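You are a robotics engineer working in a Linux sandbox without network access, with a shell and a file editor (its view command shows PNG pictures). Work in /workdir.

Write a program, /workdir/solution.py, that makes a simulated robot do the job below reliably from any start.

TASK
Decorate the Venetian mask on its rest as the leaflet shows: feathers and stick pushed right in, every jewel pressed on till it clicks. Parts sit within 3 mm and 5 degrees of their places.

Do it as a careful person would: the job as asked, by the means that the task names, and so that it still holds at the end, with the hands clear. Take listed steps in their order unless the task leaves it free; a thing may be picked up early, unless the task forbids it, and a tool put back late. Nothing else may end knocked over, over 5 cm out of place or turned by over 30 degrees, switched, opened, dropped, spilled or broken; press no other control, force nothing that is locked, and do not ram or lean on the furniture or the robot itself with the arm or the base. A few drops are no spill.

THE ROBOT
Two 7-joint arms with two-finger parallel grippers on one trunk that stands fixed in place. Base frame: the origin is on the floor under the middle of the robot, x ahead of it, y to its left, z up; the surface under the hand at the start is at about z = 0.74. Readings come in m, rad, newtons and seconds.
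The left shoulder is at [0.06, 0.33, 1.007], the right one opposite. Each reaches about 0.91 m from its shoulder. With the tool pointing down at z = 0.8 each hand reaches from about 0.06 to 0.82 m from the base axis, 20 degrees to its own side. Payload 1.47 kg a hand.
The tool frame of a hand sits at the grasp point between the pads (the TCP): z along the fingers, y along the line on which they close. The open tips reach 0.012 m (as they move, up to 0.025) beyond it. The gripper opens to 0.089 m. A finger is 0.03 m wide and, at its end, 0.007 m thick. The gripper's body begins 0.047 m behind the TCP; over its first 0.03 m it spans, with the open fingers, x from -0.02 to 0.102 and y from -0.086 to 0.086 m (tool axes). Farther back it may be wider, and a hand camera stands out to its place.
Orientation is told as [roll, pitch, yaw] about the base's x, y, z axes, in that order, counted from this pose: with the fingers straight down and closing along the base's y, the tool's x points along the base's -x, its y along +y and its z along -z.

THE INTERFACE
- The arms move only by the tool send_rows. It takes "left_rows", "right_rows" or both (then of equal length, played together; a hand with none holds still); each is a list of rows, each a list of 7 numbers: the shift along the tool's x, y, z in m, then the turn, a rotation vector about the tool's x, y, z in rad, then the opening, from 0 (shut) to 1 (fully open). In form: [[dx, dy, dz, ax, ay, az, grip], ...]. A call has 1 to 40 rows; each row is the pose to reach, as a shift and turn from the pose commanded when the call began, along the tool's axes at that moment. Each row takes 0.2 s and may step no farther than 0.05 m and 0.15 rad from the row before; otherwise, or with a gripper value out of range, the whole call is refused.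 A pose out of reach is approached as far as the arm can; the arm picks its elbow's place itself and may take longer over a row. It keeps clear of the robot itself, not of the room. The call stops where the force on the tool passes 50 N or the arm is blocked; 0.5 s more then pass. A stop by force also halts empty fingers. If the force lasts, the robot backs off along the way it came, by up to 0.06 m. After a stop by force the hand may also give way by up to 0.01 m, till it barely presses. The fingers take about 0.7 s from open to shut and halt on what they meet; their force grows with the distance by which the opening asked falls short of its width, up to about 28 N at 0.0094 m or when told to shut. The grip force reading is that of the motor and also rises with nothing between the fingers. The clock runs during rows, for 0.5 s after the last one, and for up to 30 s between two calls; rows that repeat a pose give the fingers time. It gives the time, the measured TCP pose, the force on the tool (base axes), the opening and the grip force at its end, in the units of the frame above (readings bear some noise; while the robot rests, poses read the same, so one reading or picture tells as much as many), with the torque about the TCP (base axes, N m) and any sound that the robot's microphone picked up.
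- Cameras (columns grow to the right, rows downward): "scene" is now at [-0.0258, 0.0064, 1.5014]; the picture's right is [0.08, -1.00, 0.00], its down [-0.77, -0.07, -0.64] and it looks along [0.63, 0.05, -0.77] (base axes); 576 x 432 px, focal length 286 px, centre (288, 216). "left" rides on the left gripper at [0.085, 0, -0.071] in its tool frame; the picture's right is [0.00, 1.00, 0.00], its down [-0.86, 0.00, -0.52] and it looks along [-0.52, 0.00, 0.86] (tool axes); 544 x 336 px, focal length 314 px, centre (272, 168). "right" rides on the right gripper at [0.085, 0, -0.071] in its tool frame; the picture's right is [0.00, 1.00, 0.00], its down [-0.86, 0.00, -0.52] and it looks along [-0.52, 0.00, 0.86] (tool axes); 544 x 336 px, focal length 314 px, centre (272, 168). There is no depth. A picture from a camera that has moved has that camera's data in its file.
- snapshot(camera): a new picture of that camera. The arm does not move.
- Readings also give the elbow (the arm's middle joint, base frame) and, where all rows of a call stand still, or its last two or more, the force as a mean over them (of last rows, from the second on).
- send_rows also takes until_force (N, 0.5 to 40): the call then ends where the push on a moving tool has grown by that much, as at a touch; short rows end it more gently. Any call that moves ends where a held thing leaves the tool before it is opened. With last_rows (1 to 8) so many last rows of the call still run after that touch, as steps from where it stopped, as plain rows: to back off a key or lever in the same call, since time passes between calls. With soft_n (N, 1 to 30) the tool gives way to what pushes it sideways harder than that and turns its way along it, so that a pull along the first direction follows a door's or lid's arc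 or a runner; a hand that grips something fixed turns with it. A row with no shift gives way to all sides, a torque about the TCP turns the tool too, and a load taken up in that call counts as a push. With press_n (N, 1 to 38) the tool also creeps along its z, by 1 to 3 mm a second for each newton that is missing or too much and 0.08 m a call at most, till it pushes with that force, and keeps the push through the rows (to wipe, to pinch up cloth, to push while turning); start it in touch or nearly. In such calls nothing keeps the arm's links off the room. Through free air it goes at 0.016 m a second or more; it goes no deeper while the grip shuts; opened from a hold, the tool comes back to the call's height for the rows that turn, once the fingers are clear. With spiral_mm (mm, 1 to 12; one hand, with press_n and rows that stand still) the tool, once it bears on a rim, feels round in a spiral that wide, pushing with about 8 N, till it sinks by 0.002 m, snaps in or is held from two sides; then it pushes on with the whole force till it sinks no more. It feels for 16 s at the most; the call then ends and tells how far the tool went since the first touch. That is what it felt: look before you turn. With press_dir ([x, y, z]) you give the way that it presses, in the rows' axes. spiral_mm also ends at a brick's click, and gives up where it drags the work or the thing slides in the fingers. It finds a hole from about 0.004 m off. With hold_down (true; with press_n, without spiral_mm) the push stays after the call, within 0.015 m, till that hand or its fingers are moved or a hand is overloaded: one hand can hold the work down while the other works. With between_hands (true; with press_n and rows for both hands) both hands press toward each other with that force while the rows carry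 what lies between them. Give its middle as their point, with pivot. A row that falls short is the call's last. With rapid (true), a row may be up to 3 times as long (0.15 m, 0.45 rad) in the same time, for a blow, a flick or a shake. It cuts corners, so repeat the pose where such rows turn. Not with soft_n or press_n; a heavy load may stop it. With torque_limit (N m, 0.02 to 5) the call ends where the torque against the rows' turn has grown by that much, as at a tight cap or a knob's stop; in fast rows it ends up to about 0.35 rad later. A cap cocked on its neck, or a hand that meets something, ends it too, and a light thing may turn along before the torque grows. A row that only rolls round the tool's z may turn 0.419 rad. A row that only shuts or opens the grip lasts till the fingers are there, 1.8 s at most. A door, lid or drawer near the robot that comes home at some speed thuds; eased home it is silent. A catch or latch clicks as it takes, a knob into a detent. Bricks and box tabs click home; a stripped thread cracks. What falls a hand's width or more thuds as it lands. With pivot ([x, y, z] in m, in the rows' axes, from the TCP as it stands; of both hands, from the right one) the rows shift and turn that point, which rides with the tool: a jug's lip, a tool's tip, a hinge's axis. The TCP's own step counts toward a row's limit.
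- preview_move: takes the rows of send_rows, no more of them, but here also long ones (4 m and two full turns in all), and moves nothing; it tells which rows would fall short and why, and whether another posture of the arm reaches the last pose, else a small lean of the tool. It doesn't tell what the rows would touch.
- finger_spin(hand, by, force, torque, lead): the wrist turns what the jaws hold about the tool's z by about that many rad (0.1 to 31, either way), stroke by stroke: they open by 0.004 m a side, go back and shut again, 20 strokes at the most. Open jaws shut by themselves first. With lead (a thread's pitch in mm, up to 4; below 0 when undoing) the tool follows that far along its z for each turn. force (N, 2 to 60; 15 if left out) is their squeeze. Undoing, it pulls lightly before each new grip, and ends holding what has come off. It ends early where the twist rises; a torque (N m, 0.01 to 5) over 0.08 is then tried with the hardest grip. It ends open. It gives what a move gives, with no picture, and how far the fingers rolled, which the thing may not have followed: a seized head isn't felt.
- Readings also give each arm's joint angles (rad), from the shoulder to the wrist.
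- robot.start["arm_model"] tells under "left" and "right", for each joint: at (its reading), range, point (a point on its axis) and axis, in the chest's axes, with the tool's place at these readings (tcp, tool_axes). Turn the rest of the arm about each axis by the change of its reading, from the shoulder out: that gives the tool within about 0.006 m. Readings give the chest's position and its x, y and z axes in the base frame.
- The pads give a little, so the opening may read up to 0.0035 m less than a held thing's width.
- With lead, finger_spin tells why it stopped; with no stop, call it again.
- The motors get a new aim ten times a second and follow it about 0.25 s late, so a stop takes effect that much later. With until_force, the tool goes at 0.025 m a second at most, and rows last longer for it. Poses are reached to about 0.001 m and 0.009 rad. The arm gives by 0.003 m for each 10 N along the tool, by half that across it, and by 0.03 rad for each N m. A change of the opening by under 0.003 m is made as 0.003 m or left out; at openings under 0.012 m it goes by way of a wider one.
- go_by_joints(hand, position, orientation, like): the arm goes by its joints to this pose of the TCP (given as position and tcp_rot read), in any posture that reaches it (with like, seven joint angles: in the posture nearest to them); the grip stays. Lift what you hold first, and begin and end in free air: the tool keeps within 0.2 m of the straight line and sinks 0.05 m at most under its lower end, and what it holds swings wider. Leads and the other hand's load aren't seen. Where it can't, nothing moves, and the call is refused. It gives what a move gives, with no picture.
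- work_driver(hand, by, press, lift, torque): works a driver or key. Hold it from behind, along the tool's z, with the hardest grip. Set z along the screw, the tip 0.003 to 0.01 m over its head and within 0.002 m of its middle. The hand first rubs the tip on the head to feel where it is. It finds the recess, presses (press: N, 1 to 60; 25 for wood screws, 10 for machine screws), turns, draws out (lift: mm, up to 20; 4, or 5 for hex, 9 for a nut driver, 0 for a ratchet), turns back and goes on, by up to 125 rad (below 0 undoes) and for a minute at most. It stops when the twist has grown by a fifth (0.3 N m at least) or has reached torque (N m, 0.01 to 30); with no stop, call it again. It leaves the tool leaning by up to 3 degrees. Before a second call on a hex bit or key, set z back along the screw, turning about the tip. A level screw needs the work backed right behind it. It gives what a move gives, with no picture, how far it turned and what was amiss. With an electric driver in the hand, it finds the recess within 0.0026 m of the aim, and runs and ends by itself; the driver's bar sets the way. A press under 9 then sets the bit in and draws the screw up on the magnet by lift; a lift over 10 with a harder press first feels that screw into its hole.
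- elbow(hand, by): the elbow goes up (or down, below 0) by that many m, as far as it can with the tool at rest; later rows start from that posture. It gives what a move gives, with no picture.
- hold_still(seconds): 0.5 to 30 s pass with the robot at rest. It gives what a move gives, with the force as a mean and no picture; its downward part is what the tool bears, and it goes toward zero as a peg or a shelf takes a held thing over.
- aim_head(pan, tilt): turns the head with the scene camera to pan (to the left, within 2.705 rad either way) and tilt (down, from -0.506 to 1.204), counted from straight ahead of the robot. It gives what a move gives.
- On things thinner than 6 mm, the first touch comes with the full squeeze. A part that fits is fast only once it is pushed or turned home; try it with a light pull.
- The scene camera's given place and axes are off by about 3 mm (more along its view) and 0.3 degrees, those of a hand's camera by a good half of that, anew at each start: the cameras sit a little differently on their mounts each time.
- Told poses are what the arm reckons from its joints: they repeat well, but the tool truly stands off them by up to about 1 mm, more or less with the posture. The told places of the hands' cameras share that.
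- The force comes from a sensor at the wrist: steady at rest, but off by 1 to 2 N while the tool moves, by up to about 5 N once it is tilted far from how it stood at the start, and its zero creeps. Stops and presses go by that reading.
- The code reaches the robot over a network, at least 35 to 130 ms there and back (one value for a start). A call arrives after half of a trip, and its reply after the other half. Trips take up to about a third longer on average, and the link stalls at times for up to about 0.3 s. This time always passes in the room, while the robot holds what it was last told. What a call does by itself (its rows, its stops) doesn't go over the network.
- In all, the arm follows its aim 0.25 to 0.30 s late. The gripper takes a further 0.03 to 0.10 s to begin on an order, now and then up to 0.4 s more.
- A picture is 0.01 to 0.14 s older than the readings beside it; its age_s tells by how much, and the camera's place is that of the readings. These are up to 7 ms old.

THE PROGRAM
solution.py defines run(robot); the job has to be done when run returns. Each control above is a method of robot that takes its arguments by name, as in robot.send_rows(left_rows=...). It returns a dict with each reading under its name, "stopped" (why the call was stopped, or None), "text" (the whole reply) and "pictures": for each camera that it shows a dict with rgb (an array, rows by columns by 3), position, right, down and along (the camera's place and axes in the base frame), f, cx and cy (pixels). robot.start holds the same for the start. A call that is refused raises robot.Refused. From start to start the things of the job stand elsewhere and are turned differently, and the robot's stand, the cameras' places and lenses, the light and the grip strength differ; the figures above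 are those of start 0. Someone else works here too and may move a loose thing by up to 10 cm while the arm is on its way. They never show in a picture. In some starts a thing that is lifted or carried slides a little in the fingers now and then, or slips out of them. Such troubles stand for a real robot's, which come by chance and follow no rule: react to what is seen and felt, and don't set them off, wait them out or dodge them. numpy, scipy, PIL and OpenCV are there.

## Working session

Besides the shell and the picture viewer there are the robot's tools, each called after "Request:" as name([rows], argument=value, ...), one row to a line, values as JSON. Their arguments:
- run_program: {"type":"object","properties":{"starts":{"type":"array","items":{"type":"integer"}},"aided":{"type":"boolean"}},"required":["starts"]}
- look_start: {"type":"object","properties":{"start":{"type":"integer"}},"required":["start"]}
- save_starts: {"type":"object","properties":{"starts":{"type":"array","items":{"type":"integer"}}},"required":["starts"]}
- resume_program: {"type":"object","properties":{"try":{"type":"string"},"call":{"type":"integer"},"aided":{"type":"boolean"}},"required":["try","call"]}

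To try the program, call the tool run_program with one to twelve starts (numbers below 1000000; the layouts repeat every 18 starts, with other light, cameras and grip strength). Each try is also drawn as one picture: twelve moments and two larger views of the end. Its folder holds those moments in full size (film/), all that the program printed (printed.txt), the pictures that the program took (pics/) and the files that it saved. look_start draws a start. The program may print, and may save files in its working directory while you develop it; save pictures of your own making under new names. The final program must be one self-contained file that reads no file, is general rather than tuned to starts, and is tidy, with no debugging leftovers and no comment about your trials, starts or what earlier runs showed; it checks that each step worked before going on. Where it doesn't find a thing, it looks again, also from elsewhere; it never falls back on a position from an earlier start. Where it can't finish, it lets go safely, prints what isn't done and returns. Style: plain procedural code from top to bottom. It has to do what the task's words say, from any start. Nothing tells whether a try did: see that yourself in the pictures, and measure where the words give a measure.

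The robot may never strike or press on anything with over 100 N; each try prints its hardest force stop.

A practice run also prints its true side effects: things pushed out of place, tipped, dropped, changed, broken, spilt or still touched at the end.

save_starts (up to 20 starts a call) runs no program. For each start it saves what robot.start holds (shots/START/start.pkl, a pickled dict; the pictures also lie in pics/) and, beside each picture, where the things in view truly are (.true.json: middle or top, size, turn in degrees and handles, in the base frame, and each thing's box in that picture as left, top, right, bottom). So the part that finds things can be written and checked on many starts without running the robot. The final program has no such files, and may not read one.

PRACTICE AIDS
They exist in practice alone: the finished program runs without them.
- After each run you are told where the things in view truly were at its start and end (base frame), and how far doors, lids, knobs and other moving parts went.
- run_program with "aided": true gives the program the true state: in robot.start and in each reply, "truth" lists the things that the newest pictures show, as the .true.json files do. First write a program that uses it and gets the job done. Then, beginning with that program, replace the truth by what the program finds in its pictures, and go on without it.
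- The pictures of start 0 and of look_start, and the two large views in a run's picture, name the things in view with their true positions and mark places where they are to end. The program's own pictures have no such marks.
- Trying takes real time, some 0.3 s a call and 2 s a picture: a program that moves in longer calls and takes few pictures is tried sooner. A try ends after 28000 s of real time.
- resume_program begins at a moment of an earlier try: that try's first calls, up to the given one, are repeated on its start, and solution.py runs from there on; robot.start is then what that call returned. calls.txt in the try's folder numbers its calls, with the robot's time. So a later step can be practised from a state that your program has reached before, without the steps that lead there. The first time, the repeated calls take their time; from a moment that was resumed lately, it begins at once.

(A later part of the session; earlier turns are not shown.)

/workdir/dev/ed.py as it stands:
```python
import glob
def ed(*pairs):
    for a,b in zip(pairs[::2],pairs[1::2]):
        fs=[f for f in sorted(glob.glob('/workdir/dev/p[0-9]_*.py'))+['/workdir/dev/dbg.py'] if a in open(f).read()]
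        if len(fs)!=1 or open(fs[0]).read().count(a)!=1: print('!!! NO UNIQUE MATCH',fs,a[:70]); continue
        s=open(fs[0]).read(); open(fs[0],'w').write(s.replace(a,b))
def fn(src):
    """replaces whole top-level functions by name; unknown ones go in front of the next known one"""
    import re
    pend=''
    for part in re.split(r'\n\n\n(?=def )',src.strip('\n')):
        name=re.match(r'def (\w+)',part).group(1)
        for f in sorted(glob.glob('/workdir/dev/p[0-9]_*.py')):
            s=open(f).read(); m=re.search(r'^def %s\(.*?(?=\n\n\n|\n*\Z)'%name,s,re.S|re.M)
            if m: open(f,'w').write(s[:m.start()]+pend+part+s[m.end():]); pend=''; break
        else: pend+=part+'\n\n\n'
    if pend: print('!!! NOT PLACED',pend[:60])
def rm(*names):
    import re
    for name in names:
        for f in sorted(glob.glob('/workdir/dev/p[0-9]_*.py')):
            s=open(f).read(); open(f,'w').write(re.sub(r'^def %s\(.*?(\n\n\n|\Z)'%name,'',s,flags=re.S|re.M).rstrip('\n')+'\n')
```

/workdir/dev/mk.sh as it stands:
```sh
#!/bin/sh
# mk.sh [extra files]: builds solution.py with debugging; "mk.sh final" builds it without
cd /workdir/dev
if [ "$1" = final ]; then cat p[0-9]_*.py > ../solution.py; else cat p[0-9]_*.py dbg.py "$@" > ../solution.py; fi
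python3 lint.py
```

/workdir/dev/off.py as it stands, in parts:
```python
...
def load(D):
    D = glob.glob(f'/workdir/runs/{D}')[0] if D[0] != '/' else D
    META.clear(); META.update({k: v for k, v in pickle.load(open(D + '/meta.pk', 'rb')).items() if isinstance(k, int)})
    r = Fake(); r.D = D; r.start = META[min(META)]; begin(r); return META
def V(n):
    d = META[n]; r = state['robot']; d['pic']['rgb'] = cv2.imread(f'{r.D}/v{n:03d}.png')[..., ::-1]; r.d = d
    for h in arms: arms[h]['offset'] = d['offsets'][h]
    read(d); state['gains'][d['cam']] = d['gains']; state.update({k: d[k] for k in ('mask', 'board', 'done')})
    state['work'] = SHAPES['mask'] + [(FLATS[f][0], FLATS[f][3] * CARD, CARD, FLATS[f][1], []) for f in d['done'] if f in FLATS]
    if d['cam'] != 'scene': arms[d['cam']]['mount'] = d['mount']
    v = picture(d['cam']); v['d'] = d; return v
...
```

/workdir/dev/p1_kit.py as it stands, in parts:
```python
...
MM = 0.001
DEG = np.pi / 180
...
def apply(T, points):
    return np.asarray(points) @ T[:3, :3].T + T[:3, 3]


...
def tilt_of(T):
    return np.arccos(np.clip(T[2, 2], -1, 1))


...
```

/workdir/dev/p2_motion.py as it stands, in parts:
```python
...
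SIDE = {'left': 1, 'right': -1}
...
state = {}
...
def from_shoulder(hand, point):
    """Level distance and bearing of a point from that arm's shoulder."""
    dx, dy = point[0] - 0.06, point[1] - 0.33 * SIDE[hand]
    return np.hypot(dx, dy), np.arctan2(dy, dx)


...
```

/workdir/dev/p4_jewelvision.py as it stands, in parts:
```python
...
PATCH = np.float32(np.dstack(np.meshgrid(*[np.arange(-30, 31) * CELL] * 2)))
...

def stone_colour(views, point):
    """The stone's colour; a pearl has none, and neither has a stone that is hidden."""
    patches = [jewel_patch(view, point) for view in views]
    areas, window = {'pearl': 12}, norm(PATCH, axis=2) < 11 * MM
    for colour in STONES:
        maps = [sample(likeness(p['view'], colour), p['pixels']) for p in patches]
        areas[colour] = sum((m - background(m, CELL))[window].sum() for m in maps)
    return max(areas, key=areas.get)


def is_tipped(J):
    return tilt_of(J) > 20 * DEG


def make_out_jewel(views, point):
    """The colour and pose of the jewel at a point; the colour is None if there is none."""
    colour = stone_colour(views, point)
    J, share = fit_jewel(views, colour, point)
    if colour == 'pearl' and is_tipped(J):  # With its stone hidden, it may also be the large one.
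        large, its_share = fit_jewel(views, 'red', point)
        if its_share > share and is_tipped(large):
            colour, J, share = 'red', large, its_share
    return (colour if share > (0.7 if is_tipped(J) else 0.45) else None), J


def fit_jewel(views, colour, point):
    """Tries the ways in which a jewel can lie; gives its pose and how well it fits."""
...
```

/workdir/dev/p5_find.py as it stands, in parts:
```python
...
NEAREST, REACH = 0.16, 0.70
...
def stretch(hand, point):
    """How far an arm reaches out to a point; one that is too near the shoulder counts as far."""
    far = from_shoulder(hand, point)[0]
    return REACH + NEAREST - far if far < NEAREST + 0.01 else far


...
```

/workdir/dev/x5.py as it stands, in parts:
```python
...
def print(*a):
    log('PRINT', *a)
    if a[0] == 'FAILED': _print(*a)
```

```bash
cd /workdir/dev; (timeout 280 python3 b7.py 027 > /tmp/b7_before.txt); cat > e14.py <<'E'
from ed import *
ed('''def stone_colour(views, point):''','''def stone_colour(views, point, radius):''',
'''norm(PATCH, axis=2) < 11 * MM''','''norm(PATCH, axis=2) < radius''',
'''    colour = stone_colour(views, point)
    J, share = fit_jewel(views, colour, point)
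''','''    colour = stone_colour(views, point, 11 * MM)
    J, share = fit_jewel(views, colour, point)
    own = stone_colour(views, apply(J, (0, 0, 3.5 * MM)), 5 * MM)
    if own != colour and not is_tipped(J):  # The colour was that of a jewel right beside it.
        colour, (J, share) = own, fit_jewel(views, own, J[:3, 3])
''',
'''    """How far an arm reaches out to a point; one that is too near the shoulder counts as far."""
    far = from_shoulder(hand, point)[0]
    return REACH + NEAREST - far if far < NEAREST + 0.01 else far
''','''    """How far an arm reaches out to a point; one that is too near the shoulder, or close across the
    front of the trunk, counts as far."""
    far, bearing = from_shoulder(hand, point)
    if far > 0.45 and -SIDE[hand] * bearing > 70 * DEG:
        return max(far, REACH - 0.02)
    return REACH + NEAREST - far if far < NEAREST + 0.01 else far
''')
E
python3 e14.py; (timeout 280 python3 b7.py 027 > /tmp/b7_after.txt); head -1 /tmp/b7_before.txt /tmp/b7_after.txt; diff /tmp/b7_before.txt /tmp/b7_after.txt; grep "^16 " /tmp/b7_after.txt
```

```text
==> /tmp/b7_before.txt <==
258 plain

==> /tmp/b7_after.txt <==
258 plain
16 569 pearl tilt 138 z 6 green 180 [1.8 0.8 0.1]
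16 703 green tilt 110 z -19 green 90 [-0.6  1.  -0. ]
```

```bash
cd /workdir/dev; cat > c73.py <<'E'
from off import *
load('034_start164')
for a,b in ((388,390),(477,479)):
    vs=[V(a),V(b)]
    for q in ((-92.5,55,-19.3),(-96,55,-19.3),(-106,55,-19.3),(-100,55,-19.3)):
        c,J=make_out_jewel(vs,apply(state['board'],np.array(q)*MM)); print(q,c,apply(inv(state['board']),J[:3,3])*1e3,round(tilt_of(J)/DEG))
E
python3 c73.py; ./mk.sh final; cat lint.py | head -20; cat p6_parts.py
```

```text
(-92.5, 55, -19.3) pearl [-92.47  55.21 -20.13] 0
(-96, 55, -19.3) pearl [-92.48  55.21 -20.13] 0
(-106, 55, -19.3) blue [-105.37   51.43  -19.38] 0
(-100, 55, -19.3) None [-104.72   51.97  -20.26] 30
(-92.5, 55, -19.3) pearl [-92.97  54.96 -19.78] 0
(-96, 55, -19.3) pearl [-92.97  54.96 -19.78] 0
(-106, 55, -19.3) blue [-105.89   51.4   -19.37] 0
(-100, 55, -19.3) None [-104.17   52.17  -19.64] 37
1730 lines
import sys,builtins,symtable,ast
src=open('/workdir/solution.py').read(); g={}; exec(src,g); used=set()
def walk(t):
    for s in t.get_symbols():
        if s.is_global() and s.is_referenced():
            used.add(s.get_name())
            if t.get_name()!="top" and s.get_name() not in g and not hasattr(builtins,s.get_name()): print('undefined',s.get_name(),'in',t.get_name())
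    for c in t.get_children(): walk(c)
walk(symtable.symtable(src,'s','exec'))
u=[n for n in g if src.count(n)<2 and n not in('run','__builtins__','__doc__') and n[0]!='_']
if u: print('unused',u)
print(len(src.split('\n')),'lines')


# ---------------------------------------------------------------- feathers, stick and flat parts

ROD_LEVELS = np.array([-12 * MM, BOARD_Z + 4 * MM, TABLE_Z + 4 * MM])
NUDGES = np.array([(0, 0), (-1, 0), (1, 0), (0, -1), (0, 1), (-1, -1), (-2, 0), (2, 0), (0, -2),
                   (0, 2), (-1, 1)]) * 1.1 * MM


def grip_of(name):
    """The tool's pose in a part's frame, and the part's width there."""
    if name == 'stick':
        return tool((50 * MM, 0, -6.5 * MM), 0, 0, 8.5 * MM), 8.5 * MM
    if name in SOCKETS:
        return tool((42 * MM, 0, 0.7 * MM), 0, -15 * DEG, 8 * MM), 8 * MM
    x, y, heading, width = FLATS[name][4]
    depth = 7 if name == 'crown' else 5.5
    return tool(np.array([x, y, -depth]) * MM, heading * DEG, 0, width * MM), width * MM


def least_share(name):
    """How much of a part's outline has to fit; stripes and barbs break an outline up."""
    return 0.3 if name == 'stick' else 0.55 if name in SOCKETS else 0.75


def look_at_part(hand, name, T):
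    """A part's pose from two close pictures, or None if it is not there. Most likely it lies
    level, but after a slip it may lean on something or lie on the mask."""
    shape, (grip, width) = SHAPES[name], grip_of(name)
    middle = middle_of(shape)[0]
    travel(hand, raised(T @ grip @ pose((0, 45 * MM, 0)), 60 * MM), WIDE)
    first, fits = picture(hand), []
    for lift, play in ((0, 1), (0, 6), (20 * MM, 6)):
        area = pose(onto(first, project(first, apply(T, middle)), T[2, 3] + lift), yaw_of(T))
        P = search(first, shape, area, (0.03, 0.03), 1.5 * MM, np.r_[-9:10:3, 171:190:3] * DEG)[1]
        loose = spread(3, 2 * play, play, 3) * [1, 1, 1, 0.01 if name in SOCKETS else 1, 1, 1]
        P, share = fit_outline([first], shape, P, loose, (8, 6, 4, 2))
        fits.append((share - 0.015 * play, loose, P))
    share, loose, T = max(fits, key=lambda fit: fit[0])
    if share < 0.75 * least_share(name):
        return None
    approach(hand, raised(T @ grip, 24 * MM), width + 36 * MM)
    second = picture(hand)
    T = fit_outline([first, second], shape, T, loose * [1, 1, 2.5, 3, 3, 1], (8, 4, 2, 2))[0]
    gaps = state['board'][2, 3] + ROD_LEVELS - apply(T, middle)[2]
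    if name in SOCKETS and min(abs(gaps)) < 4 * MM and tilt_of(T) < 3.5 * DEG:
        T = pose((*T[:2, 3], state['board'][2, 3] + ROD_LEVELS[np.argmin(abs(gaps))]), yaw_of(T))
    T, share = fit_outline([second], shape, T, spread(1, 0.01, 0.01, 1), (4, 2))
    return T if share > least_share(name) else None


def find_part(name):
    """Searches the work area for a part; gives the hand that is over it, and its pose."""
    shape = SHAPES[name]
    middle = middle_of(shape)[0]
    side = -1 if name in SOCKETS or name.startswith('right') else 1
    for view in overviews((-150 if name == 'stick' else 50, 300 * side)):
        area = pose(onto(view, view['middle'], state['board'][2, 3] - 13 * MM))
        score, T = search(view, shape, area, (0.18, 0.26), 2.5 * MM, np.arange(0, 360, 5) * DEG)
        loose = spread(4, 0.1 if name in SOCKETS else 4, 0.5, 4)
        T, share = fit_outline([view], shape, T, loose, (4, 3, 2))
        if score > 0.3 and share > least_share(name) * (0.5 if score > 0.65 else 1):
            also = apply(place_of(name), middle) if name in FLATS else T[:3, 3]
            hand = hand_for(apply(T, middle), also, reach=0)
            found = look_at_part(hand, name, T)
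            for old in state['overviews'].values():
                cover_part(old, shape, T)
            if found is not None:
                return hand, found
    raise NotFound('it was not found')


def other_grips(name):
    """All the ways in which the pads meet a part at opposite points: a frame between them, with y
    along the line on which they close, and the width."""
    edges = [edge for *_, edge, _ in SHAPES[name] if edge is not BALL]
    points = np.vstack([edge_points(edge, False)[0] for edge in edges])
    for heading in np.arange(0, 360, 180 if name in SOCKETS else 6) * DEG:
        along, across = (points @ pose(yaw=heading)[:2, :2]).T
        for x in np.arange(along.min(), along.max(), 5 * MM):
            xs, ys = (values[abs(along - x) < 15 * MM] for values in (along - x, across))
            sides, width = (ys.min(), ys.max()), np.ptp(ys)
            a, b = (xs[(abs(ys - y) < 0.7 * MM) & (abs(xs) < 11 * MM)] for y in sides)
            if 7 * MM < width < 78 * MM and abs(a[:, None] - b).min(initial=1) < 0.12 * width:
                yield pose(yaw=heading) @ pose((x, sum(sides) / 2, 0)), width


def footprint(G, width):
    """Points under the fingertips as they come down for a grip."""
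    return apply(G, [(x * MM, side * (width / 2 + y * MM), tip_length(width))
                     for x in range(-15, 16, 3) for y in (5, 8, 11) for side in (1, -1)])


def failures_at(G):
    """How often a grip much like this one has failed."""
    return sum(norm((G - B)[:3, 3]) < 12 * MM and abs(G[:3, 1] @ B[:3, 1]) > 0.95
               for B in state['bad grips'])


def free_grip(hand, name, T, goal):
    """The grip for which the fingers have the most room where a part lies, and the width there.
    The hand keeps clear of the leaflet and of its wrist's limit, also with the part at its goal."""
    middle = apply(T, middle_of(SHAPES[name])[0])
    room = room_on_board(overview(apply(inv(state['board']), middle) / MM + (-20, 0, 150), hand))

    def upright(frame, width):
        x, y, z = (T @ frame)[:3, 1]
        return (pose((T @ frame)[:3, 3], np.arctan2(-x, y), 0, np.arcsin(z))
                @ tool((0, 0, -5 * MM), 0, 0, width)), width

    def is_awkward(G):
        return (inv(state['board']) @ G @ MOUNT)[0, 3] > 140 * MM or wrist_room(hand, G) < 15 * DEG

    def cost(grip):
        G, width = grip
        crowding = ramp(room(footprint(G, width)[None]), 4 * MM, 0).mean()
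        lopsided = 2 * abs(G[2, 1]) + 2 * norm(G[:2, 3] - middle[:2])
        awkward = is_awkward(G) or is_awkward(goal @ inv(T) @ G)
        return crowding + lopsided + awkward + failures_at(G)

    return min((upright(*grip) for grip in other_grips(name)), key=cost)


def bare_place(hand, name, T, fingers):
    """The place in front of the mask where a part and the fingers round it have the most room."""
    room = room_on_board(overview((-100, 60 * SIDE[hand], 170), hand))
    middle = middle_of(SHAPES[name])[0]
    edge = np.vstack([rim(np.eye(4), layer[3])[::2] for layer in SHAPES[name]])
    inside = [middle + (edge[::2] - middle) * share for share in (0.25, 0.5, 0.75) if name in FLATS]
    points = np.vstack([edge, *inside, fingers, footprint(*grip_of(name))])
    places = [state['board'] @ pose((x * MM, y * MM, BOARD_Z + CARD), yaw * DEG) @ pose(-middle)
              for x in range(-160, -99, 10) for y in range(-160, 161, 10)
              for yaw in range(0, 360, 15)]
    crowding = ramp(room(np.array([apply(P, points) for P in places])), 12 * MM, 0).mean(1)
    turns = np.array([abs(wrap(yaw_of(P) - yaw_of(T))) for P in places])
    return places[np.argmin(crowding + 0.02 * turns)]


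def set_aside(name, T):
    """Lays a part where it can be gripped in the usual way: where that has worked before, or else
    on the bare board."""
    home, middle = state['homes'].get(name, T), middle_of(SHAPES[name])[0]
    hand = hand_for(apply(T, middle), apply(home, middle), reach=0.62)
    G, width = free_grip(hand, name, T, home)
    place = bare_place(hand, name, T, footprint(inv(T) @ G, width)) if home is T else home
    travel(hand, above(G), width + 8 * MM)
    down = place @ inv(T) @ lift_part(hand, G, width, 4 * MM, min(width, 6 * MM))
    travel(hand, raised(down, 20 * MM))
    feel(hand, raised(down, -4 * MM), step=2 * MM)
    release(hand, 4 * MM)
    state['homes'].pop(name, None)
    state['bad grips'].clear()


def lift_part(hand, G, width, room, squeeze):
    state['bad grips'].append(G)
    at = take(hand, G, width, room, squeeze)
    if feel(hand, raised(at, 10 * MM), force=5, step=4 * MM):
        release(hand, 3 * MM)
        raise Trouble('it is caught on something')
    state['bad grips'].pop()
    return at


def pick_part(hand, name, T):
    """Grips a part and lifts it a little; gives its pose in the tool's frame."""
    grip, width = grip_of(name)
    if tilt_of(T) > 8 * DEG or failures_at(T @ grip):
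        set_aside(name, T)
        raise Trouble('it had to be laid straight first')
    squeeze = 8 * MM if name in SOCKETS else 5.5 * MM
    held = inv(lift_part(hand, T @ grip, width, 5 * MM, squeeze)) @ T
    held[1, 3] = inv(grip)[1, 3]
    if name in FLATS:
        state['homes'].setdefault(name, T)
    return held


def sight(hand, name, held):
    """Takes the held part's pose in the fingers, and the mask's, from one picture."""
    view = picture(hand)
    if name in SOCKETS:
        play = np.array([MM, 0.3 * MM, MM, 0.01 * DEG, 2 * DEG, 0.2 * DEG])
    else:
        play = spread(2, 0.3, 1, 3)
    T, share = fit_outline([view], SHAPES[name], view['tool'] @ held, play, (12, 6, 3, 2))
    if name in FLATS and share < 0.5:
        raise Trouble('it has shifted in the fingers')
    cover_part(view, SHAPES[name], T)
    follow_mask(view)
    return inv(view['tool']) @ T


def check_part(hand, name):
    """Looks at a part on the mask; gives its pose, and its shift and turn from where it belongs."""
    shape = SHAPES[name]
    if arms[hand]['grip'] < 1:
        set_grip(hand, WIDE)
    view = picture(hand)
    in_sight = dict(view, clear=view['clear'].copy())
    if name in SOCKETS:
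        cover_part(in_sight, state['work'], state['mask'])
    play = spread(3, 0.1, 0.5, 2) if name in SOCKETS else spread(2, 2, 2, 2)
    T, share = fit_outline([in_sight], shape, place_of(name), play, (12, 8, 4, 2, 2))
    if share < least_share(name):
        raise Trouble('it is not in its place')
    cover_part(view, shape, T)
    follow_mask(view)
    middle = pose(middle_of(shape)[0])
    return T, untwist(inv(place_of(name) @ middle) @ T @ middle)


def depth_in(name, T):
    return -(inv(state['mask'] @ SOCKETS[name]) @ T)[0, 3]


def push_in(hand, name, T):
    """Grips a feather or the stick that is in its socket, and pushes till it meets the end."""
    if name == 'stick':
        grip, width = tool((75 * MM, 0, -5 * MM), 0, 0, 8.5 * MM), 8.5 * MM
    else:
        grip, width = tool((98 * MM, 0, -4 * MM), 0, -10 * DEG, 28.8 * MM), 28.8 * MM
    travel(hand, above(T @ grip), width + 12 * MM)
    at = take(hand, T @ grip, width, 6 * MM, 5 * MM)
    way = (DEPTH + 9 * MM - depth_in(name, T)) * (state['mask'] @ SOCKETS[name])[:3, 0]
    touched = feel(hand, shifted(at, -way), force=2.5, step=0.8 * MM)
    release(hand, 5 * MM)
    if not touched:
        raise Trouble('it was not felt to reach the end of its socket')


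def insert_rod(name):
    """Pushes a feather or the stick right into its socket. A feather comes in with its far end
    raised, which would else brush the leaflet."""
    hand, T = find_part(name)
    if depth_in(name, T) > 2 * MM and norm((inv(place_of(name)) @ T)[1:3, 3]) < 6 * MM:
        return push_in(hand, name, T)
    held = pick_part(hand, name, T)
    rise = 0 if name == 'stick' else -7 * DEG

    def way_in(depth, nudge=(0, 0)):
        tip = pose((-depth, nudge[1], nudge[0]), 0, rise * ramp(depth, 9 * MM, -3 * MM))
        return state['mask'] @ SOCKETS[name] @ tip @ inv(held)

    def reached():
        return depth_in(name, arms[hand]['at'] @ held)

    travel(hand, raised(way_in(-3 * MM), 15 * MM))
    for count, nudge in enumerate(NUDGES):
        seen = sight(hand, name, held)
        if count and norm((seen - held)[:3, 3]) > 2.2 * MM:
            held = seen
        approach(hand, way_in(-3 * MM, nudge))
        touched = feel(hand, way_in(9 * MM, nudge), way_in(DEPTH + 9 * MM, nudge), force=3)
        if touched and 6 * MM < reached() < DEPTH - 1.5 * MM:
            feel(hand, way_in(DEPTH + 12 * MM, nudge), force=6)
        if touched and reached() > DEPTH - 4 * MM:
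            break
        move(hand, way_in(min(9 * MM, reached()), nudge), way_in(-4 * MM, nudge),
             raised(way_in(-3 * MM), 15 * MM), step=4 * MM, rest=1)
    else:
        raise Trouble('it does not go into its socket')
    release(hand, 5 * MM)
    if check_part(hand, name)[1][0] > 4 * MM:
        raise Trouble('it is not right in')


def lay_flat(name):
    """Lowers a flat part over its pegs."""
    hand, T = find_part(name)
    held = pick_part(hand, name, T)
    travel(hand, raised(state['mask'], 24 * MM) @ inv(held))
    for nudge in NUDGES:
        seen = sight(hand, name, held)
        grip = pose((*nudge, 0)) @ inv(seen)
        hover, seat = raised(state['mask'], 21 * MM) @ grip, place_of(name) @ grip
        approach(hand, hover)
        feel(hand, seat, force=2)
        if arms[hand]['at'][2, 3] < seat[2, 3] + (7 if name == 'crown' else 5) * MM:
            break
        move(hand, raised(hover, 3 * MM), step=5 * MM, rest=1)
    else:
        raise Trouble('it does not go over its pegs')
    release(hand, 3 * MM)
    off = check_part(hand, name)[1]
    if norm(off[:3]) > 2.5 * MM or norm(off[3:]) > 2.6 * DEG:
        raise Trouble('it does not lie flat on the mask')
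    colour, edge, _, layer, _ = FLATS[name]
    state['work'].append((colour, layer * CARD, CARD, edge, []))


def push_home(name):
    """Pushes a feather or the stick right in once more, since work on the mask may loosen them."""
    G = place_of(name) @ tool((75 * MM, 0, 0), 0, -10 * DEG)
    hand = hand_for(G[:3, 3], reach=0)
    travel(hand, above(G), WIDE)
    T = check_part(hand, name)[0]
    for _ in range(3):
        push_in(hand, name, T)
        T, off = check_part(hand, name)
        if off[0] < 1.4 * MM:
            break
    if off[0] > 2.8 * MM:
        raise Trouble('it is not right in')
```

```bash
cd /workdir; cp solution.py dev/final_035.py; awk 'length>100' solution.py | wc -l; grep -n "truth\|log(\|open(\|pickle" solution.py
```

```text
0
718:    tone = np.dstack([rgb / rgb.sum(2, keepdims=True) / 0.025, np.log(rgb.sum(2)) / 0.2])
```

Request:
run_program(starts=[198,199,200,202,203,204,205,208,210,211,212,214], aided=false)

```text
start 198: the program ran to its end; ended at 1025 s after 556 calls; force stops 0; side effects: none; picture: runs/035_start198/film.png
truly, at the start (base frame, m): lilac crown middle [0.563, 0.46, 0.761], turned -90.0 degrees; pink petal middle [0.566, 0.328, 0.761], turned -90.0 degrees; left yellow brow middle [0.444, 0.465, 0.761], turned -90.0 degrees; left pink frill middle [0.466, 0.335, 0.761], turned -90.0 degrees; right yellow brow middle [0.428, -0.205, 0.761], turned -90.0 degrees; right pink frill middle [0.426, -0.075, 0.761], turned -90.0 degrees; purple feather middle [0.606, -0.148, 0.765], turned 180.0 degrees; orange feather middle [0.552, -0.205, 0.765], turned 180.0 degrees; teal feather middle [0.498, -0.148, 0.765], turned 180.0 degrees; gold stick middle [0.333, -0.181, 0.765], turned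 -180.0 degrees; red jewel middle [0.363, 0.192, 0.758], turned -90.0 degrees; white pearl stud middle [0.301, 0.413, 0.758], turned 91.0 degrees; green jewel middle [0.363, 0.237, 0.757], turned -90.0 degrees; green jewel middle [0.306, 0.222, 0.757], turned -80.0 degrees; blue jewel middle [0.363, 0.282, 0.757], turned -90.0 degrees; blue jewel middle [0.297, 0.308, 0.757], turned -141.0 degrees
truly, at the end (base frame, m): lilac crown middle [0.519, 0.13, 0.779], turned -90.0 degrees; pink petal middle [0.505, 0.13, 0.783], turned -90.0 degrees; left yellow brow middle [0.48, 0.197, 0.779], turned -90.0 degrees; left pink frill middle [0.435, 0.229, 0.779], turned -90.0 degrees; right yellow brow middle [0.481, 0.062, 0.779], turned -90.0 degrees; right pink frill middle [0.436, 0.03, 0.779], turned -91.0 degrees; purple feather middle [0.577, 0.21, 0.763], turned -54.0 degrees; orange feather middle [0.602, 0.131, 0.763], turned -89.0 degrees; teal feather middle [0.578, 0.052, 0.763], turned -124.0 degrees; gold stick middle [0.373, -0.003, 0.762], turned 121.0 degrees; red tape gun middle [0.487, -0.636, 0.769], turned 10.0 degrees; brown carton left bottom flap middle [0.408, -0.81, 0.748], turned to 0.0 degrees (shut 90.0, open 0.0); brown carton front bottom flap middle [0.404, -0.845, 0.742], turned to 0.0 degrees (shut 90.0, open 0.0); brown carton left wall middle [0.493, -0.81, 0.748], turned to 2.0 degrees (shut 90.0, open 0.0); brown carton middle [0.493, -0.845, 0.742], turned -90.0 degrees; brown carton left top flap middle [0.578, -0.81, 0.748], turned to 0.0 degrees (shut 90.0, open 0.0)
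truly, parts that move: brown carton left bottom flap turns from 90 (shut) to 0 (open) degrees: 0 at the start, 0 to 0 on the way, 0 at the end; brown carton front bottom flap turns from 90 (shut) to 0 (open) degrees: 0 at the start, 0 to 0 on the way, 0 at the end; brown carton left wall turns from 90 (shut) to 0 (open) degrees: 2 at the start, 2 to 2 on the way, 2 at the end; brown carton left top flap turns from 90 (shut) to 0 (open) degrees: 0 at the start, 0 to 0 on the way, 0 at the end
right brow: it does not lie flat on the mask
The mask is decorated.

start 199: the program ran to its end; ended at 1008 s after 578 calls; force stops 0; side effects: none; picture: runs/035_start199/film.png
truly, at the start (base frame, m): lilac crown middle [0.513, 0.26, 0.761], turned -90.0 degrees; pink petal middle [0.516, 0.128, 0.761], turned -90.0 degrees; left yellow brow middle [0.394, 0.265, 0.761], turned -90.0 degrees; left pink frill middle [0.416, 0.135, 0.761], turned -90.0 degrees; right yellow brow middle [0.378, -0.405, 0.761], turned -90.0 degrees; right pink frill middle [0.376, -0.275, 0.761], turned -90.0 degrees; purple feather middle [0.556, -0.348, 0.765], turned -180.0 degrees; orange feather middle [0.502, -0.405, 0.765], turned -180.0 degrees; teal feather middle [0.448, -0.348, 0.765], turned -180.0 degrees; gold stick middle [0.283, -0.381, 0.765], turned -180.0 degrees; red jewel middle [0.313, -0.008, 0.758], turned -90.0 degrees; card mask middle [0.427, -0.07, 0.774], turned -90.0 degrees; mask work board middle [0.408, -0.07, 0.758], turned -90.0 degrees; folded teal t-shirt middle [0.563, -0.604, 0.771], turned -89.0 degrees; folded teal t-shirt middle [0.573, -0.6, 0.75], turned -91.0 degrees; mask leaflet middle [0.794, 0.026, 0.873], turned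 -102.0 degrees
truly, at the end (base frame, m): lilac crown middle [0.469, -0.069, 0.779], turned -90.0 degrees; pink petal middle [0.454, -0.069, 0.783], turned -91.0 degrees; left yellow brow middle [0.43, -0.002, 0.779], turned -90.0 degrees; left pink frill middle [0.385, 0.03, 0.779], turned -90.0 degrees; right yellow brow middle [0.43, -0.137, 0.779], turned -90.0 degrees; right pink frill middle [0.384, -0.169, 0.779], turned -91.0 degrees; purple feather middle [0.527, 0.009, 0.763], turned -55.0 degrees; orange feather middle [0.551, -0.07, 0.763], turned -90.0 degrees; teal feather middle [0.528, -0.147, 0.763], turned -124.0 degrees; gold stick middle [0.323, -0.203, 0.762], turned 122.0 degrees; red jewel middle [0.445, -0.07, 0.793], turned -91.0 degrees; folded teal t-shirt middle [0.563, -0.604, 0.771], turned -89.0 degrees; red tape gun middle [0.437, -0.836, 0.769], turned 10.0 degrees; folded teal t-shirt middle [0.573, -0.6, 0.75], turned -91.0 degrees
right frill: it does not lie flat on the mask
The mask is decorated.

start 200: the program ran to its end; ended at 1033 s after 569 calls; force stops 0; side effects: none; picture: runs/035_start200/film.png
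truly, at the start (base frame, m): lilac crown middle [0.613, 0.31, 0.761], turned -90.0 degrees; pink petal middle [0.616, 0.178, 0.761], turned -90.0 degrees; left yellow brow middle [0.494, 0.315, 0.761], turned -90.0 degrees; left pink frill middle [0.516, 0.185, 0.761], turned -90.0 degrees; right yellow brow middle [0.478, -0.355, 0.761], turned -90.0 degrees; right pink frill middle [0.476, -0.225, 0.761], turned -90.0 degrees; purple feather middle [0.656, -0.298, 0.765], turned -180.0 degrees; orange feather middle [0.602, -0.355, 0.765], turned -180.0 degrees; teal feather middle [0.548, -0.298, 0.765], turned -180.0 degrees; gold stick middle [0.383, -0.331, 0.765], turned -180.0 degrees; red jewel middle [0.413, 0.042, 0.758], turned -90.0 degrees; white pearl stud middle [0.344, 0.245, 0.758], turned 41.0 degrees; green jewel middle [0.39, 0.091, 0.757], turned 25.0 degrees; green jewel middle [0.324, 0.111, 0.746], turned 13.0 degrees; blue jewel middle [0.413, 0.132, 0.757], turned -90.0 degrees; blue jewel middle [0.368, 0.132, 0.757], turned -90.0 degrees
truly, at the end (base frame, m): lilac crown middle [0.57, -0.019, 0.779], turned -90.0 degrees; pink petal middle [0.554, -0.019, 0.783], turned -91.0 degrees; left yellow brow middle [0.531, 0.049, 0.779], turned -90.0 degrees; left pink frill middle [0.487, 0.08, 0.779], turned -90.0 degrees; right yellow brow middle [0.531, -0.087, 0.779], turned -90.0 degrees; right pink frill middle [0.485, -0.118, 0.779], turned -91.0 degrees; purple feather middle [0.629, 0.058, 0.763], turned -57.0 degrees; orange feather middle [0.652, -0.02, 0.763], turned -91.0 degrees; teal feather middle [0.628, -0.098, 0.763], turned -125.0 degrees; gold stick middle [0.423, -0.151, 0.762], turned 122.0 degrees; red tape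 gun middle [0.537, -0.786, 0.769], turned 10.0 degrees; folded teal t-shirt middle [0.663, -0.554, 0.771], turned -89.0 degrees
right inner brow: it slipped out of the fingers
The mask is decorated.

start 202: the program ran to its end; ended at 1252 s after 673 calls; force stops 0; side effects: none; picture: runs/035_start202/film.png
truly, at the start (base frame, m): lilac crown middle [0.563, 0.41, 0.761], turned -90.0 degrees; pink petal middle [0.566, 0.278, 0.761], turned -90.0 degrees; left yellow brow middle [0.444, 0.415, 0.761], turned -90.0 degrees; left pink frill middle [0.466, 0.285, 0.761], turned -90.0 degrees; right yellow brow middle [0.428, -0.255, 0.761], turned -90.0 degrees; right pink frill middle [0.426, -0.125, 0.761], turned -90.0 degrees; purple feather middle [0.606, -0.198, 0.765], turned 180.0 degrees; orange feather middle [0.552, -0.255, 0.765], turned 180.0 degrees; teal feather middle [0.498, -0.198, 0.765], turned 180.0 degrees; gold stick middle [0.333, -0.231, 0.765], turned -180.0 degrees; red jewel middle [0.363, 0.142, 0.758], turned -90.0 degrees; green jewel middle [0.363, 0.187, 0.757], turned -90.0 degrees; blue jewel middle [0.353, 0.219, 0.757], turned 131.0 degrees; blue jewel middle [0.353, 0.286, 0.757], turned 77.0 degrees; teal jewel middle [0.355, 0.396, 0.757], turned -131.0 degrees; card mask middle [0.477, 0.08, 0.774], turned -90.0 degrees
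truly, at the end (base frame, m): lilac crown middle [0.519, 0.081, 0.779], turned -90.0 degrees; pink petal middle [0.504, 0.081, 0.783], turned -90.0 degrees; left yellow brow middle [0.48, 0.148, 0.779], turned -90.0 degrees; left pink frill middle [0.435, 0.18, 0.779], turned -91.0 degrees; right yellow brow middle [0.48, 0.014, 0.779], turned -90.0 degrees; right pink frill middle [0.434, -0.019, 0.779], turned -90.0 degrees; purple feather middle [0.577, 0.161, 0.763], turned -54.0 degrees; orange feather middle [0.601, 0.082, 0.763], turned -89.0 degrees; teal feather middle [0.579, 0.005, 0.763], turned -122.0 degrees; gold stick middle [0.373, -0.053, 0.762], turned 122.0 degrees; red tape gun middle [0.487, -0.686, 0.769], turned 10.0 degrees; brown carton left bottom flap middle [0.408, -0.86, 0.748], turned to 0.0 degrees (shut 90.0, open 0.0); brown carton front bottom flap middle [0.404, -0.895, 0.742], turned to 0.0 degrees (shut 90.0, open 0.0); brown carton left wall middle [0.493, -0.86, 0.748], turned to 2.0 degrees (shut 90.0, open 0.0); folded teal t-shirt middle [0.613, -0.455, 0.771], turned -89.0 degrees; folded teal t-shirt middle [0.623, -0.451, 0.75], turned -91.0 degrees
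truly, parts that move: brown carton left bottom flap turns from 90 (shut) to 0 (open) degrees: 0 at the start, 0 to 0 on the way, 0 at the end; brown carton front bottom flap turns from 90 (shut) to 0 (open) degrees: 0 at the start, 0 to 0 on the way, 0 at the end; brown carton left wall turns from 90 (shut) to 0 (open) degrees: 2 at the start, 2 to 2 on the way, 2 at the end
upper middle: the fingers came down on something
upper middle: the fingers came down on something
upper middle: the fingers came down on something
left crown: the fingers came down on something
left crown: the fingers came down on something
The mask is decorated.

start 203: the program ran to its end; ended at 1089 s after 586 calls; force stops 0; side effects: none; picture: runs/035_start203/film.png
truly, at the start (base frame, m): lilac crown middle [0.663, 0.36, 0.761], turned -90.0 degrees; pink petal middle [0.666, 0.228, 0.761], turned -90.0 degrees; left yellow brow middle [0.544, 0.365, 0.761], turned -90.0 degrees; left pink frill middle [0.566, 0.235, 0.761], turned -90.0 degrees; right yellow brow middle [0.528, -0.305, 0.761], turned -90.0 degrees; right pink frill middle [0.526, -0.175, 0.761], turned -90.0 degrees; purple feather middle [0.706, -0.248, 0.765], turned -180.0 degrees; orange feather middle [0.652, -0.305, 0.765], turned -180.0 degrees; teal feather middle [0.598, -0.248, 0.765], turned -180.0 degrees; gold stick middle [0.433, -0.281, 0.765], turned -180.0 degrees; red jewel middle [0.463, 0.092, 0.758], turned -90.0 degrees; white pearl stud middle [0.452, 0.315, 0.758], turned 90.0 degrees; green jewel middle [0.463, 0.137, 0.757], turned -90.0 degrees; green jewel middle [0.418, 0.137, 0.757], turned -90.0 degrees; blue jewel middle [0.463, 0.182, 0.757], turned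 -90.0 degrees; blue jewel middle [0.369, 0.177, 0.746], turned -32.0 degrees
truly, at the end (base frame, m): lilac crown middle [0.62, 0.031, 0.779], turned -90.0 degrees; pink petal middle [0.604, 0.031, 0.783], turned -90.0 degrees; left yellow brow middle [0.581, 0.098, 0.779], turned -90.0 degrees; left pink frill middle [0.536, 0.13, 0.779], turned -89.0 degrees; right yellow brow middle [0.58, -0.036, 0.779], turned -90.0 degrees; right pink frill middle [0.535, -0.069, 0.779], turned -91.0 degrees; purple feather middle [0.679, 0.109, 0.763], turned -56.0 degrees; orange feather middle [0.703, 0.03, 0.763], turned -91.0 degrees; teal feather middle [0.678, -0.047, 0.763], turned -124.0 degrees; gold stick middle [0.474, -0.103, 0.762], turned 123.0 degrees; red tape gun middle [0.587, -0.736, 0.769], turned 10.0 degrees
upper middle: the jewel has been moved
right outer brow: the left arm fell short
The mask is decorated.

start 204: the program ran to its end; ended at 1173 s after 614 calls; force stops 0; side effects: none; picture: runs/035_start204/film.png
truly, at the start (base frame, m): lilac crown middle [0.613, 0.36, 0.761], turned -90.0 degrees; pink petal middle [0.616, 0.228, 0.761], turned -90.0 degrees; left yellow brow middle [0.494, 0.365, 0.761], turned -90.0 degrees; left pink frill middle [0.516, 0.235, 0.761], turned -90.0 degrees; right yellow brow middle [0.478, -0.305, 0.761], turned -90.0 degrees; right pink frill middle [0.476, -0.175, 0.761], turned -90.0 degrees; purple feather middle [0.656, -0.248, 0.765], turned -180.0 degrees; orange feather middle [0.602, -0.305, 0.765], turned -180.0 degrees; teal feather middle [0.548, -0.248, 0.765], turned -180.0 degrees; gold stick middle [0.383, -0.281, 0.765], turned -180.0 degrees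; red jewel middle [0.413, 0.092, 0.758], turned -90.0 degrees; green jewel middle [0.413, 0.137, 0.757], turned -90.0 degrees; blue jewel middle [0.413, 0.182, 0.757], turned -90.0 degrees; blue jewel middle [0.378, 0.174, 0.757], turned 86.0 degrees; blue jewel middle [0.395, 0.239, 0.757], turned 102.0 degrees; teal jewel middle [0.405, 0.374, 0.757], turned -69.0 degrees
truly, at the end (base frame, m): lilac crown middle [0.57, 0.031, 0.779], turned -90.0 degrees; pink petal middle [0.554, 0.031, 0.783], turned -90.0 degrees; left yellow brow middle [0.53, 0.097, 0.779], turned -90.0 degrees; left pink frill middle [0.486, 0.13, 0.779], turned -90.0 degrees; right yellow brow middle [0.53, -0.037, 0.779], turned -90.0 degrees; right pink frill middle [0.486, -0.069, 0.779], turned -89.0 degrees; purple feather middle [0.627, 0.109, 0.763], turned -55.0 degrees; orange feather middle [0.652, 0.031, 0.763], turned -90.0 degrees; teal feather middle [0.628, -0.047, 0.763], turned -123.0 degrees; gold stick middle [0.423, -0.103, 0.762], turned 122.0 degrees; red jewel middle [0.546, 0.03, 0.793], turned -90.0 degrees; red tape gun middle [0.537, -0.736, 0.769], turned 10.0 degrees; brown carton left bottom flap middle [0.458, -0.91, 0.748], turned to 0.0 degrees (shut 90.0, open 0.0); folded teal t-shirt middle [0.663, -0.504, 0.771], turned -89.0 degrees
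truly, parts that move: brown carton left bottom flap turns from 90 (shut) to 0 (open) degrees: 0 at the start, 0 to 0 on the way, 0 at the end
right crown: the grip missed
left crown: its jewel was not found
The mask is decorated.

start 205: the program ran to its end; ended at 1163 s after 620 calls; force stops 0; side effects: none; picture: runs/035_start205/film.png
truly, at the start (base frame, m): lilac crown middle [0.663, 0.36, 0.761], turned -90.0 degrees; pink petal middle [0.666, 0.228, 0.761], turned -90.0 degrees; left yellow brow middle [0.544, 0.365, 0.761], turned -90.0 degrees; left pink frill middle [0.566, 0.235, 0.761], turned -90.0 degrees; right yellow brow middle [0.528, -0.305, 0.761], turned -90.0 degrees; right pink frill middle [0.526, -0.175, 0.761], turned -90.0 degrees; purple feather middle [0.706, -0.248, 0.765], turned -180.0 degrees; orange feather middle [0.652, -0.305, 0.765], turned -180.0 degrees; teal feather middle [0.598, -0.248, 0.765], turned -180.0 degrees; gold stick middle [0.433, -0.281, 0.765], turned -180.0 degrees; red jewel middle [0.446, 0.054, 0.758], turned -111.0 degrees; white pearl stud middle [0.375, -0.017, 0.747], turned 1.0 degrees; green jewel middle [0.463, 0.137, 0.757], turned -90.0 degrees; green jewel middle [0.39, 0.149, 0.757], turned 50.0 degrees; blue jewel middle [0.463, 0.182, 0.757], turned -90.0 degrees; blue jewel middle [0.375, 0.186, 0.746], turned 21.0 degrees
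truly, at the end (base frame, m): lilac crown middle [0.619, 0.031, 0.779], turned -90.0 degrees; pink petal middle [0.604, 0.031, 0.783], turned -90.0 degrees; left yellow brow middle [0.58, 0.098, 0.779], turned -90.0 degrees; left pink frill middle [0.535, 0.13, 0.779], turned -90.0 degrees; right yellow brow middle [0.58, -0.037, 0.779], turned -90.0 degrees; right pink frill middle [0.536, -0.069, 0.779], turned -91.0 degrees; purple feather middle [0.677, 0.111, 0.763], turned -54.0 degrees; orange feather middle [0.702, 0.032, 0.763], turned -89.0 degrees; teal feather middle [0.679, -0.047, 0.763], turned -124.0 degrees; gold stick middle [0.474, -0.102, 0.762], turned 122.0 degrees; red tape gun middle [0.587, -0.736, 0.769], turned 10.0 degrees
upper middle: the fingers came down on something
upper middle: the fingers came down on something
The mask is decorated.

start 208: the program ran to its end; ended at 989 s after 531 calls; force stops 0; side effects: none; picture: runs/035_start208/film.png
truly, at the start (base frame, m): lilac crown middle [0.663, 0.26, 0.761], turned -90.0 degrees; pink petal middle [0.666, 0.128, 0.761], turned -90.0 degrees; left yellow brow middle [0.544, 0.265, 0.761], turned -90.0 degrees; left pink frill middle [0.566, 0.135, 0.761], turned -90.0 degrees; right yellow brow middle [0.528, -0.405, 0.761], turned -90.0 degrees; right pink frill middle [0.526, -0.275, 0.761], turned -90.0 degrees; purple feather middle [0.706, -0.348, 0.765], turned -180.0 degrees; orange feather middle [0.652, -0.405, 0.765], turned -180.0 degrees; teal feather middle [0.598, -0.348, 0.765], turned -180.0 degrees; gold stick middle [0.433, -0.381, 0.765], turned -180.0 degrees; red jewel middle [0.463, -0.008, 0.758], turned -90.0 degrees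; white pearl stud middle [0.368, 0.211, 0.747], turned 100.0 degrees; green jewel middle [0.463, 0.037, 0.757], turned -90.0 degrees; green jewel middle [0.418, 0.037, 0.757], turned -90.0 degrees; blue jewel middle [0.463, 0.082, 0.757], turned -90.0 degrees; blue jewel middle [0.402, 0.109, 0.757], turned -58.0 degrees
truly, at the end (base frame, m): lilac crown middle [0.62, -0.07, 0.779], turned -90.0 degrees; pink petal middle [0.606, -0.07, 0.783], turned -91.0 degrees; left yellow brow middle [0.581, -0.003, 0.779], turned -90.0 degrees; left pink frill middle [0.537, 0.03, 0.779], turned -91.0 degrees; right yellow brow middle [0.581, -0.137, 0.779], turned -90.0 degrees; right pink frill middle [0.536, -0.169, 0.779], turned -91.0 degrees; purple feather middle [0.681, 0.006, 0.763], turned -58.0 degrees; orange feather middle [0.703, -0.072, 0.763], turned -92.0 degrees; teal feather middle [0.678, -0.149, 0.763], turned -125.0 degrees; gold stick middle [0.474, -0.202, 0.762], turned 121.0 degrees
petal: the left arm fell short
upper middle: the jewel has been moved
The mask is decorated.

start 210: the program ran to its end; ended at 980 s after 537 calls; force stops 0; side effects: none; picture: runs/035_start210/film.png
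truly, at the start (base frame, m): lilac crown middle [0.613, 0.31, 0.761], turned -90.0 degrees; pink petal middle [0.616, 0.178, 0.761], turned -90.0 degrees; left yellow brow middle [0.494, 0.315, 0.761], turned -90.0 degrees; left pink frill middle [0.516, 0.185, 0.761], turned -90.0 degrees; right yellow brow middle [0.478, -0.355, 0.761], turned -90.0 degrees; right pink frill middle [0.476, -0.225, 0.761], turned -90.0 degrees; purple feather middle [0.656, -0.298, 0.765], turned 180.0 degrees; orange feather middle [0.602, -0.355, 0.765], turned 180.0 degrees; teal feather middle [0.548, -0.298, 0.765], turned 180.0 degrees; gold stick middle [0.383, -0.331, 0.765], turned -180.0 degrees; red jewel middle [0.391, 0.003, 0.758], turned 121.0 degrees; white pearl stud middle [0.35, -0.191, 0.758], turned -32.0 degrees; green jewel middle [0.391, 0.09, 0.757], turned -14.0 degrees; green jewel middle [0.31, 0.071, 0.746], turned 167.0 degrees; blue jewel middle [0.413, 0.132, 0.757], turned -90.0 degrees; blue jewel middle [0.323, 0.116, 0.746], turned -177.0 degrees
truly, at the end (base frame, m): lilac crown middle [0.569, -0.02, 0.779], turned -90.0 degrees; pink petal middle [0.554, -0.02, 0.783], turned -88.0 degrees; left yellow brow middle [0.53, 0.048, 0.779], turned -90.0 degrees; left pink frill middle [0.485, 0.08, 0.779], turned -89.0 degrees; right yellow brow middle [0.531, -0.088, 0.779], turned -90.0 degrees; right pink frill middle [0.486, -0.12, 0.779], turned -90.0 degrees; purple feather middle [0.628, 0.059, 0.763], turned -55.0 degrees; orange feather middle [0.652, -0.02, 0.763], turned -89.0 degrees; teal feather middle [0.628, -0.098, 0.763], turned -124.0 degrees; gold stick middle [0.424, -0.153, 0.762], turned 122.0 degrees; blue jewel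 middle [0.55, 0.071, 0.788], turned 128.0 degrees; red tape gun middle [0.537, -0.786, 0.769], turned 10.0 degrees; folded teal t-shirt middle [0.663, -0.555, 0.771], turned -89.0 degrees
lower middle: it slipped out of the fingers
left cheek: it slipped out of the fingers
The mask is decorated.

start 211: the program ran to its end; ended at 1170 s after 597 calls; force stops 0; side effects: none; picture: runs/035_start211/film.png
truly, at the start (base frame, m): lilac crown middle [0.563, 0.41, 0.761], turned -90.0 degrees; pink petal middle [0.566, 0.278, 0.761], turned -90.0 degrees; left yellow brow middle [0.444, 0.415, 0.761], turned -90.0 degrees; left pink frill middle [0.466, 0.285, 0.761], turned -90.0 degrees; right yellow brow middle [0.428, -0.255, 0.761], turned -90.0 degrees; right pink frill middle [0.426, -0.125, 0.761], turned -90.0 degrees; purple feather middle [0.606, -0.198, 0.765], turned -180.0 degrees; orange feather middle [0.552, -0.255, 0.765], turned -180.0 degrees; teal feather middle [0.498, -0.198, 0.765], turned -180.0 degrees; gold stick middle [0.333, -0.231, 0.765], turned -180.0 degrees; red jewel middle [0.363, 0.142, 0.758], turned -90.0 degrees; green jewel middle [0.363, 0.187, 0.757], turned -90.0 degrees; blue jewel middle [0.363, 0.232, 0.757], turned -90.0 degrees; blue jewel middle [0.399, 0.295, 0.757], turned 70.0 degrees; blue jewel middle [0.318, 0.277, 0.757], turned -90.0 degrees; teal jewel middle [0.375, 0.341, 0.757], turned 146.0 degrees
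truly, at the end (base frame, m): lilac crown middle [0.52, 0.081, 0.779], turned -90.0 degrees; pink petal middle [0.504, 0.081, 0.783], turned -89.0 degrees; left yellow brow middle [0.481, 0.149, 0.779], turned -90.0 degrees; left pink frill middle [0.436, 0.18, 0.779], turned -90.0 degrees; right yellow brow middle [0.48, 0.014, 0.779], turned -90.0 degrees; right pink frill middle [0.436, -0.018, 0.779], turned -91.0 degrees; purple feather middle [0.579, 0.16, 0.763], turned -55.0 degrees; orange feather middle [0.603, 0.081, 0.763], turned -90.0 degrees; teal feather middle [0.579, 0.004, 0.763], turned -123.0 degrees; gold stick middle [0.374, -0.052, 0.762], turned 122.0 degrees; red jewel middle [0.496, 0.081, 0.793], turned -91.0 degrees; red tape gun middle [0.487, -0.686, 0.769], turned 10.0 degrees; brown carton left bottom flap middle [0.408, -0.86, 0.748], turned to 0.0 degrees (shut 90.0, open 0.0); brown carton front bottom flap middle [0.405, -0.895, 0.742], turned to 0.0 degrees (shut 90.0, open 0.0); brown carton left wall middle [0.493, -0.86, 0.748], turned to 2.0 degrees (shut 90.0, open 0.0); folded teal t-shirt middle [0.613, -0.454, 0.771], turned -89.0 degrees
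truly, parts that move: brown carton left bottom flap turns from 90 (shut) to 0 (open) degrees: 0 at the start, 0 to 0 on the way, 0 at the end; brown carton front bottom flap turns from 90 (shut) to 0 (open) degrees: 0 at the start, 0 to 0 on the way, 0 at the end; brown carton left wall turns from 90 (shut) to 0 (open) degrees: 2 at the start, 2 to 2 on the way, 2 at the end
The mask is decorated.

start 212: the program ran to its end; ended at 1042 s after 570 calls; force stops 0; side effects: none; picture: runs/035_start212/film.png
truly, at the start (base frame, m): lilac crown middle [0.563, 0.41, 0.761], turned -90.0 degrees; pink petal middle [0.566, 0.278, 0.761], turned -90.0 degrees; left yellow brow middle [0.444, 0.415, 0.761], turned -90.0 degrees; left pink frill middle [0.466, 0.285, 0.761], turned -90.0 degrees; right yellow brow middle [0.428, -0.255, 0.761], turned -90.0 degrees; right pink frill middle [0.426, -0.125, 0.761], turned -90.0 degrees; purple feather middle [0.606, -0.198, 0.765], turned -180.0 degrees; orange feather middle [0.552, -0.255, 0.765], turned -180.0 degrees; teal feather middle [0.498, -0.198, 0.765], turned -180.0 degrees; gold stick middle [0.333, -0.231, 0.765], turned -180.0 degrees; red jewel middle [0.343, 0.13, 0.758], turned 126.0 degrees; green jewel middle [0.363, 0.187, 0.757], turned -90.0 degrees; green jewel middle [0.318, 0.187, 0.757], turned -90.0 degrees; blue jewel middle [0.363, 0.232, 0.757], turned -90.0 degrees; blue jewel middle [0.318, 0.232, 0.757], turned -90.0 degrees; blue jewel middle [0.377, 0.311, 0.757], turned -96.0 degrees
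truly, at the end (base frame, m): lilac crown middle [0.519, 0.08, 0.779], turned -90.0 degrees; pink petal middle [0.504, 0.081, 0.783], turned -91.0 degrees; left yellow brow middle [0.481, 0.148, 0.779], turned -90.0 degrees; left pink frill middle [0.437, 0.18, 0.779], turned -90.0 degrees; right yellow brow middle [0.48, 0.014, 0.779], turned -91.0 degrees; right pink frill middle [0.435, -0.018, 0.779], turned -91.0 degrees; purple feather middle [0.578, 0.159, 0.763], turned -56.0 degrees; orange feather middle [0.602, 0.081, 0.763], turned -90.0 degrees; teal feather middle [0.578, 0.003, 0.763], turned -124.0 degrees; gold stick middle [0.373, -0.051, 0.762], turned 122.0 degrees; red jewel middle [0.496, 0.081, 0.793], turned 124.0 degrees; red tape gun middle [0.487, -0.686, 0.769], turned 10.0 degrees; brown carton left bottom flap middle [0.408, -0.86, 0.748], turned to 0.0 degrees (shut 90.0, open 0.0); brown carton front bottom flap middle [0.405, -0.895, 0.742], turned to 0.0 degrees (shut 90.0, open 0.0); brown carton left wall middle [0.493, -0.86, 0.748], turned to 2.0 degrees (shut 90.0, open 0.0); folded teal t-shirt middle [0.613, -0.454, 0.771], turned -89.0 degrees
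truly, parts that move: brown carton left bottom flap turns from 90 (shut) to 0 (open) degrees: 0 at the start, 0 to 0 on the way, 0 at the end; brown carton front bottom flap turns from 90 (shut) to 0 (open) degrees: 0 at the start, 0 to 0 on the way, 0 at the end; brown carton left wall turns from 90 (shut) to 0 (open) degrees: 2 at the start, 2 to 2 on the way, 2 at the end
The mask is decorated.

start 214: the program ran to its end; ended at 1057 s after 559 calls; force stops 0; side effects: none; picture: runs/035_start214/film.png
truly, at the start (base frame, m): lilac crown middle [0.513, 0.26, 0.761], turned -90.0 degrees; pink petal middle [0.516, 0.128, 0.761], turned -90.0 degrees; left yellow brow middle [0.394, 0.265, 0.761], turned -90.0 degrees; left pink frill middle [0.416, 0.135, 0.761], turned -90.0 degrees; right yellow brow middle [0.378, -0.405, 0.761], turned -90.0 degrees; right pink frill middle [0.376, -0.275, 0.761], turned -90.0 degrees; purple feather middle [0.556, -0.348, 0.765], turned -180.0 degrees; orange feather middle [0.502, -0.405, 0.765], turned -180.0 degrees; teal feather middle [0.448, -0.348, 0.765], turned -180.0 degrees; gold stick middle [0.283, -0.381, 0.765], turned -180.0 degrees; red jewel middle [0.313, -0.008, 0.758], turned -90.0 degrees; mask leaflet middle [0.73, -0.121, 0.873], turned -89.0 degrees; card mask middle [0.427, -0.07, 0.774], turned -90.0 degrees; mask work board middle [0.408, -0.07, 0.758], turned -90.0 degrees; folded teal t-shirt middle [0.563, -0.604, 0.771], turned -89.0 degrees; folded teal t-shirt middle [0.573, -0.6, 0.75], turned -91.0 degrees
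truly, at the end (base frame, m): lilac crown middle [0.47, -0.069, 0.779], turned -91.0 degrees; pink petal middle [0.455, -0.069, 0.783], turned -91.0 degrees; left yellow brow middle [0.431, -0.001, 0.779], turned -91.0 degrees; left pink frill middle [0.387, 0.031, 0.779], turned -89.0 degrees; right yellow brow middle [0.429, -0.136, 0.779], turned -91.0 degrees; right pink frill middle [0.385, -0.168, 0.779], turned -91.0 degrees; purple feather middle [0.53, 0.007, 0.763], turned -57.0 degrees; orange feather middle [0.553, -0.072, 0.763], turned -92.0 degrees; teal feather middle [0.527, -0.151, 0.763], turned -127.0 degrees; gold stick middle [0.323, -0.202, 0.762], turned 124.0 degrees; folded teal t-shirt middle [0.563, -0.604, 0.771], turned -89.0 degrees; red tape gun middle [0.437, -0.836, 0.769], turned 10.0 degrees; folded teal t-shirt middle [0.573, -0.6, 0.75], turned -91.0 degrees
stick: it slipped out of the fingers
The mask is decorated.
```

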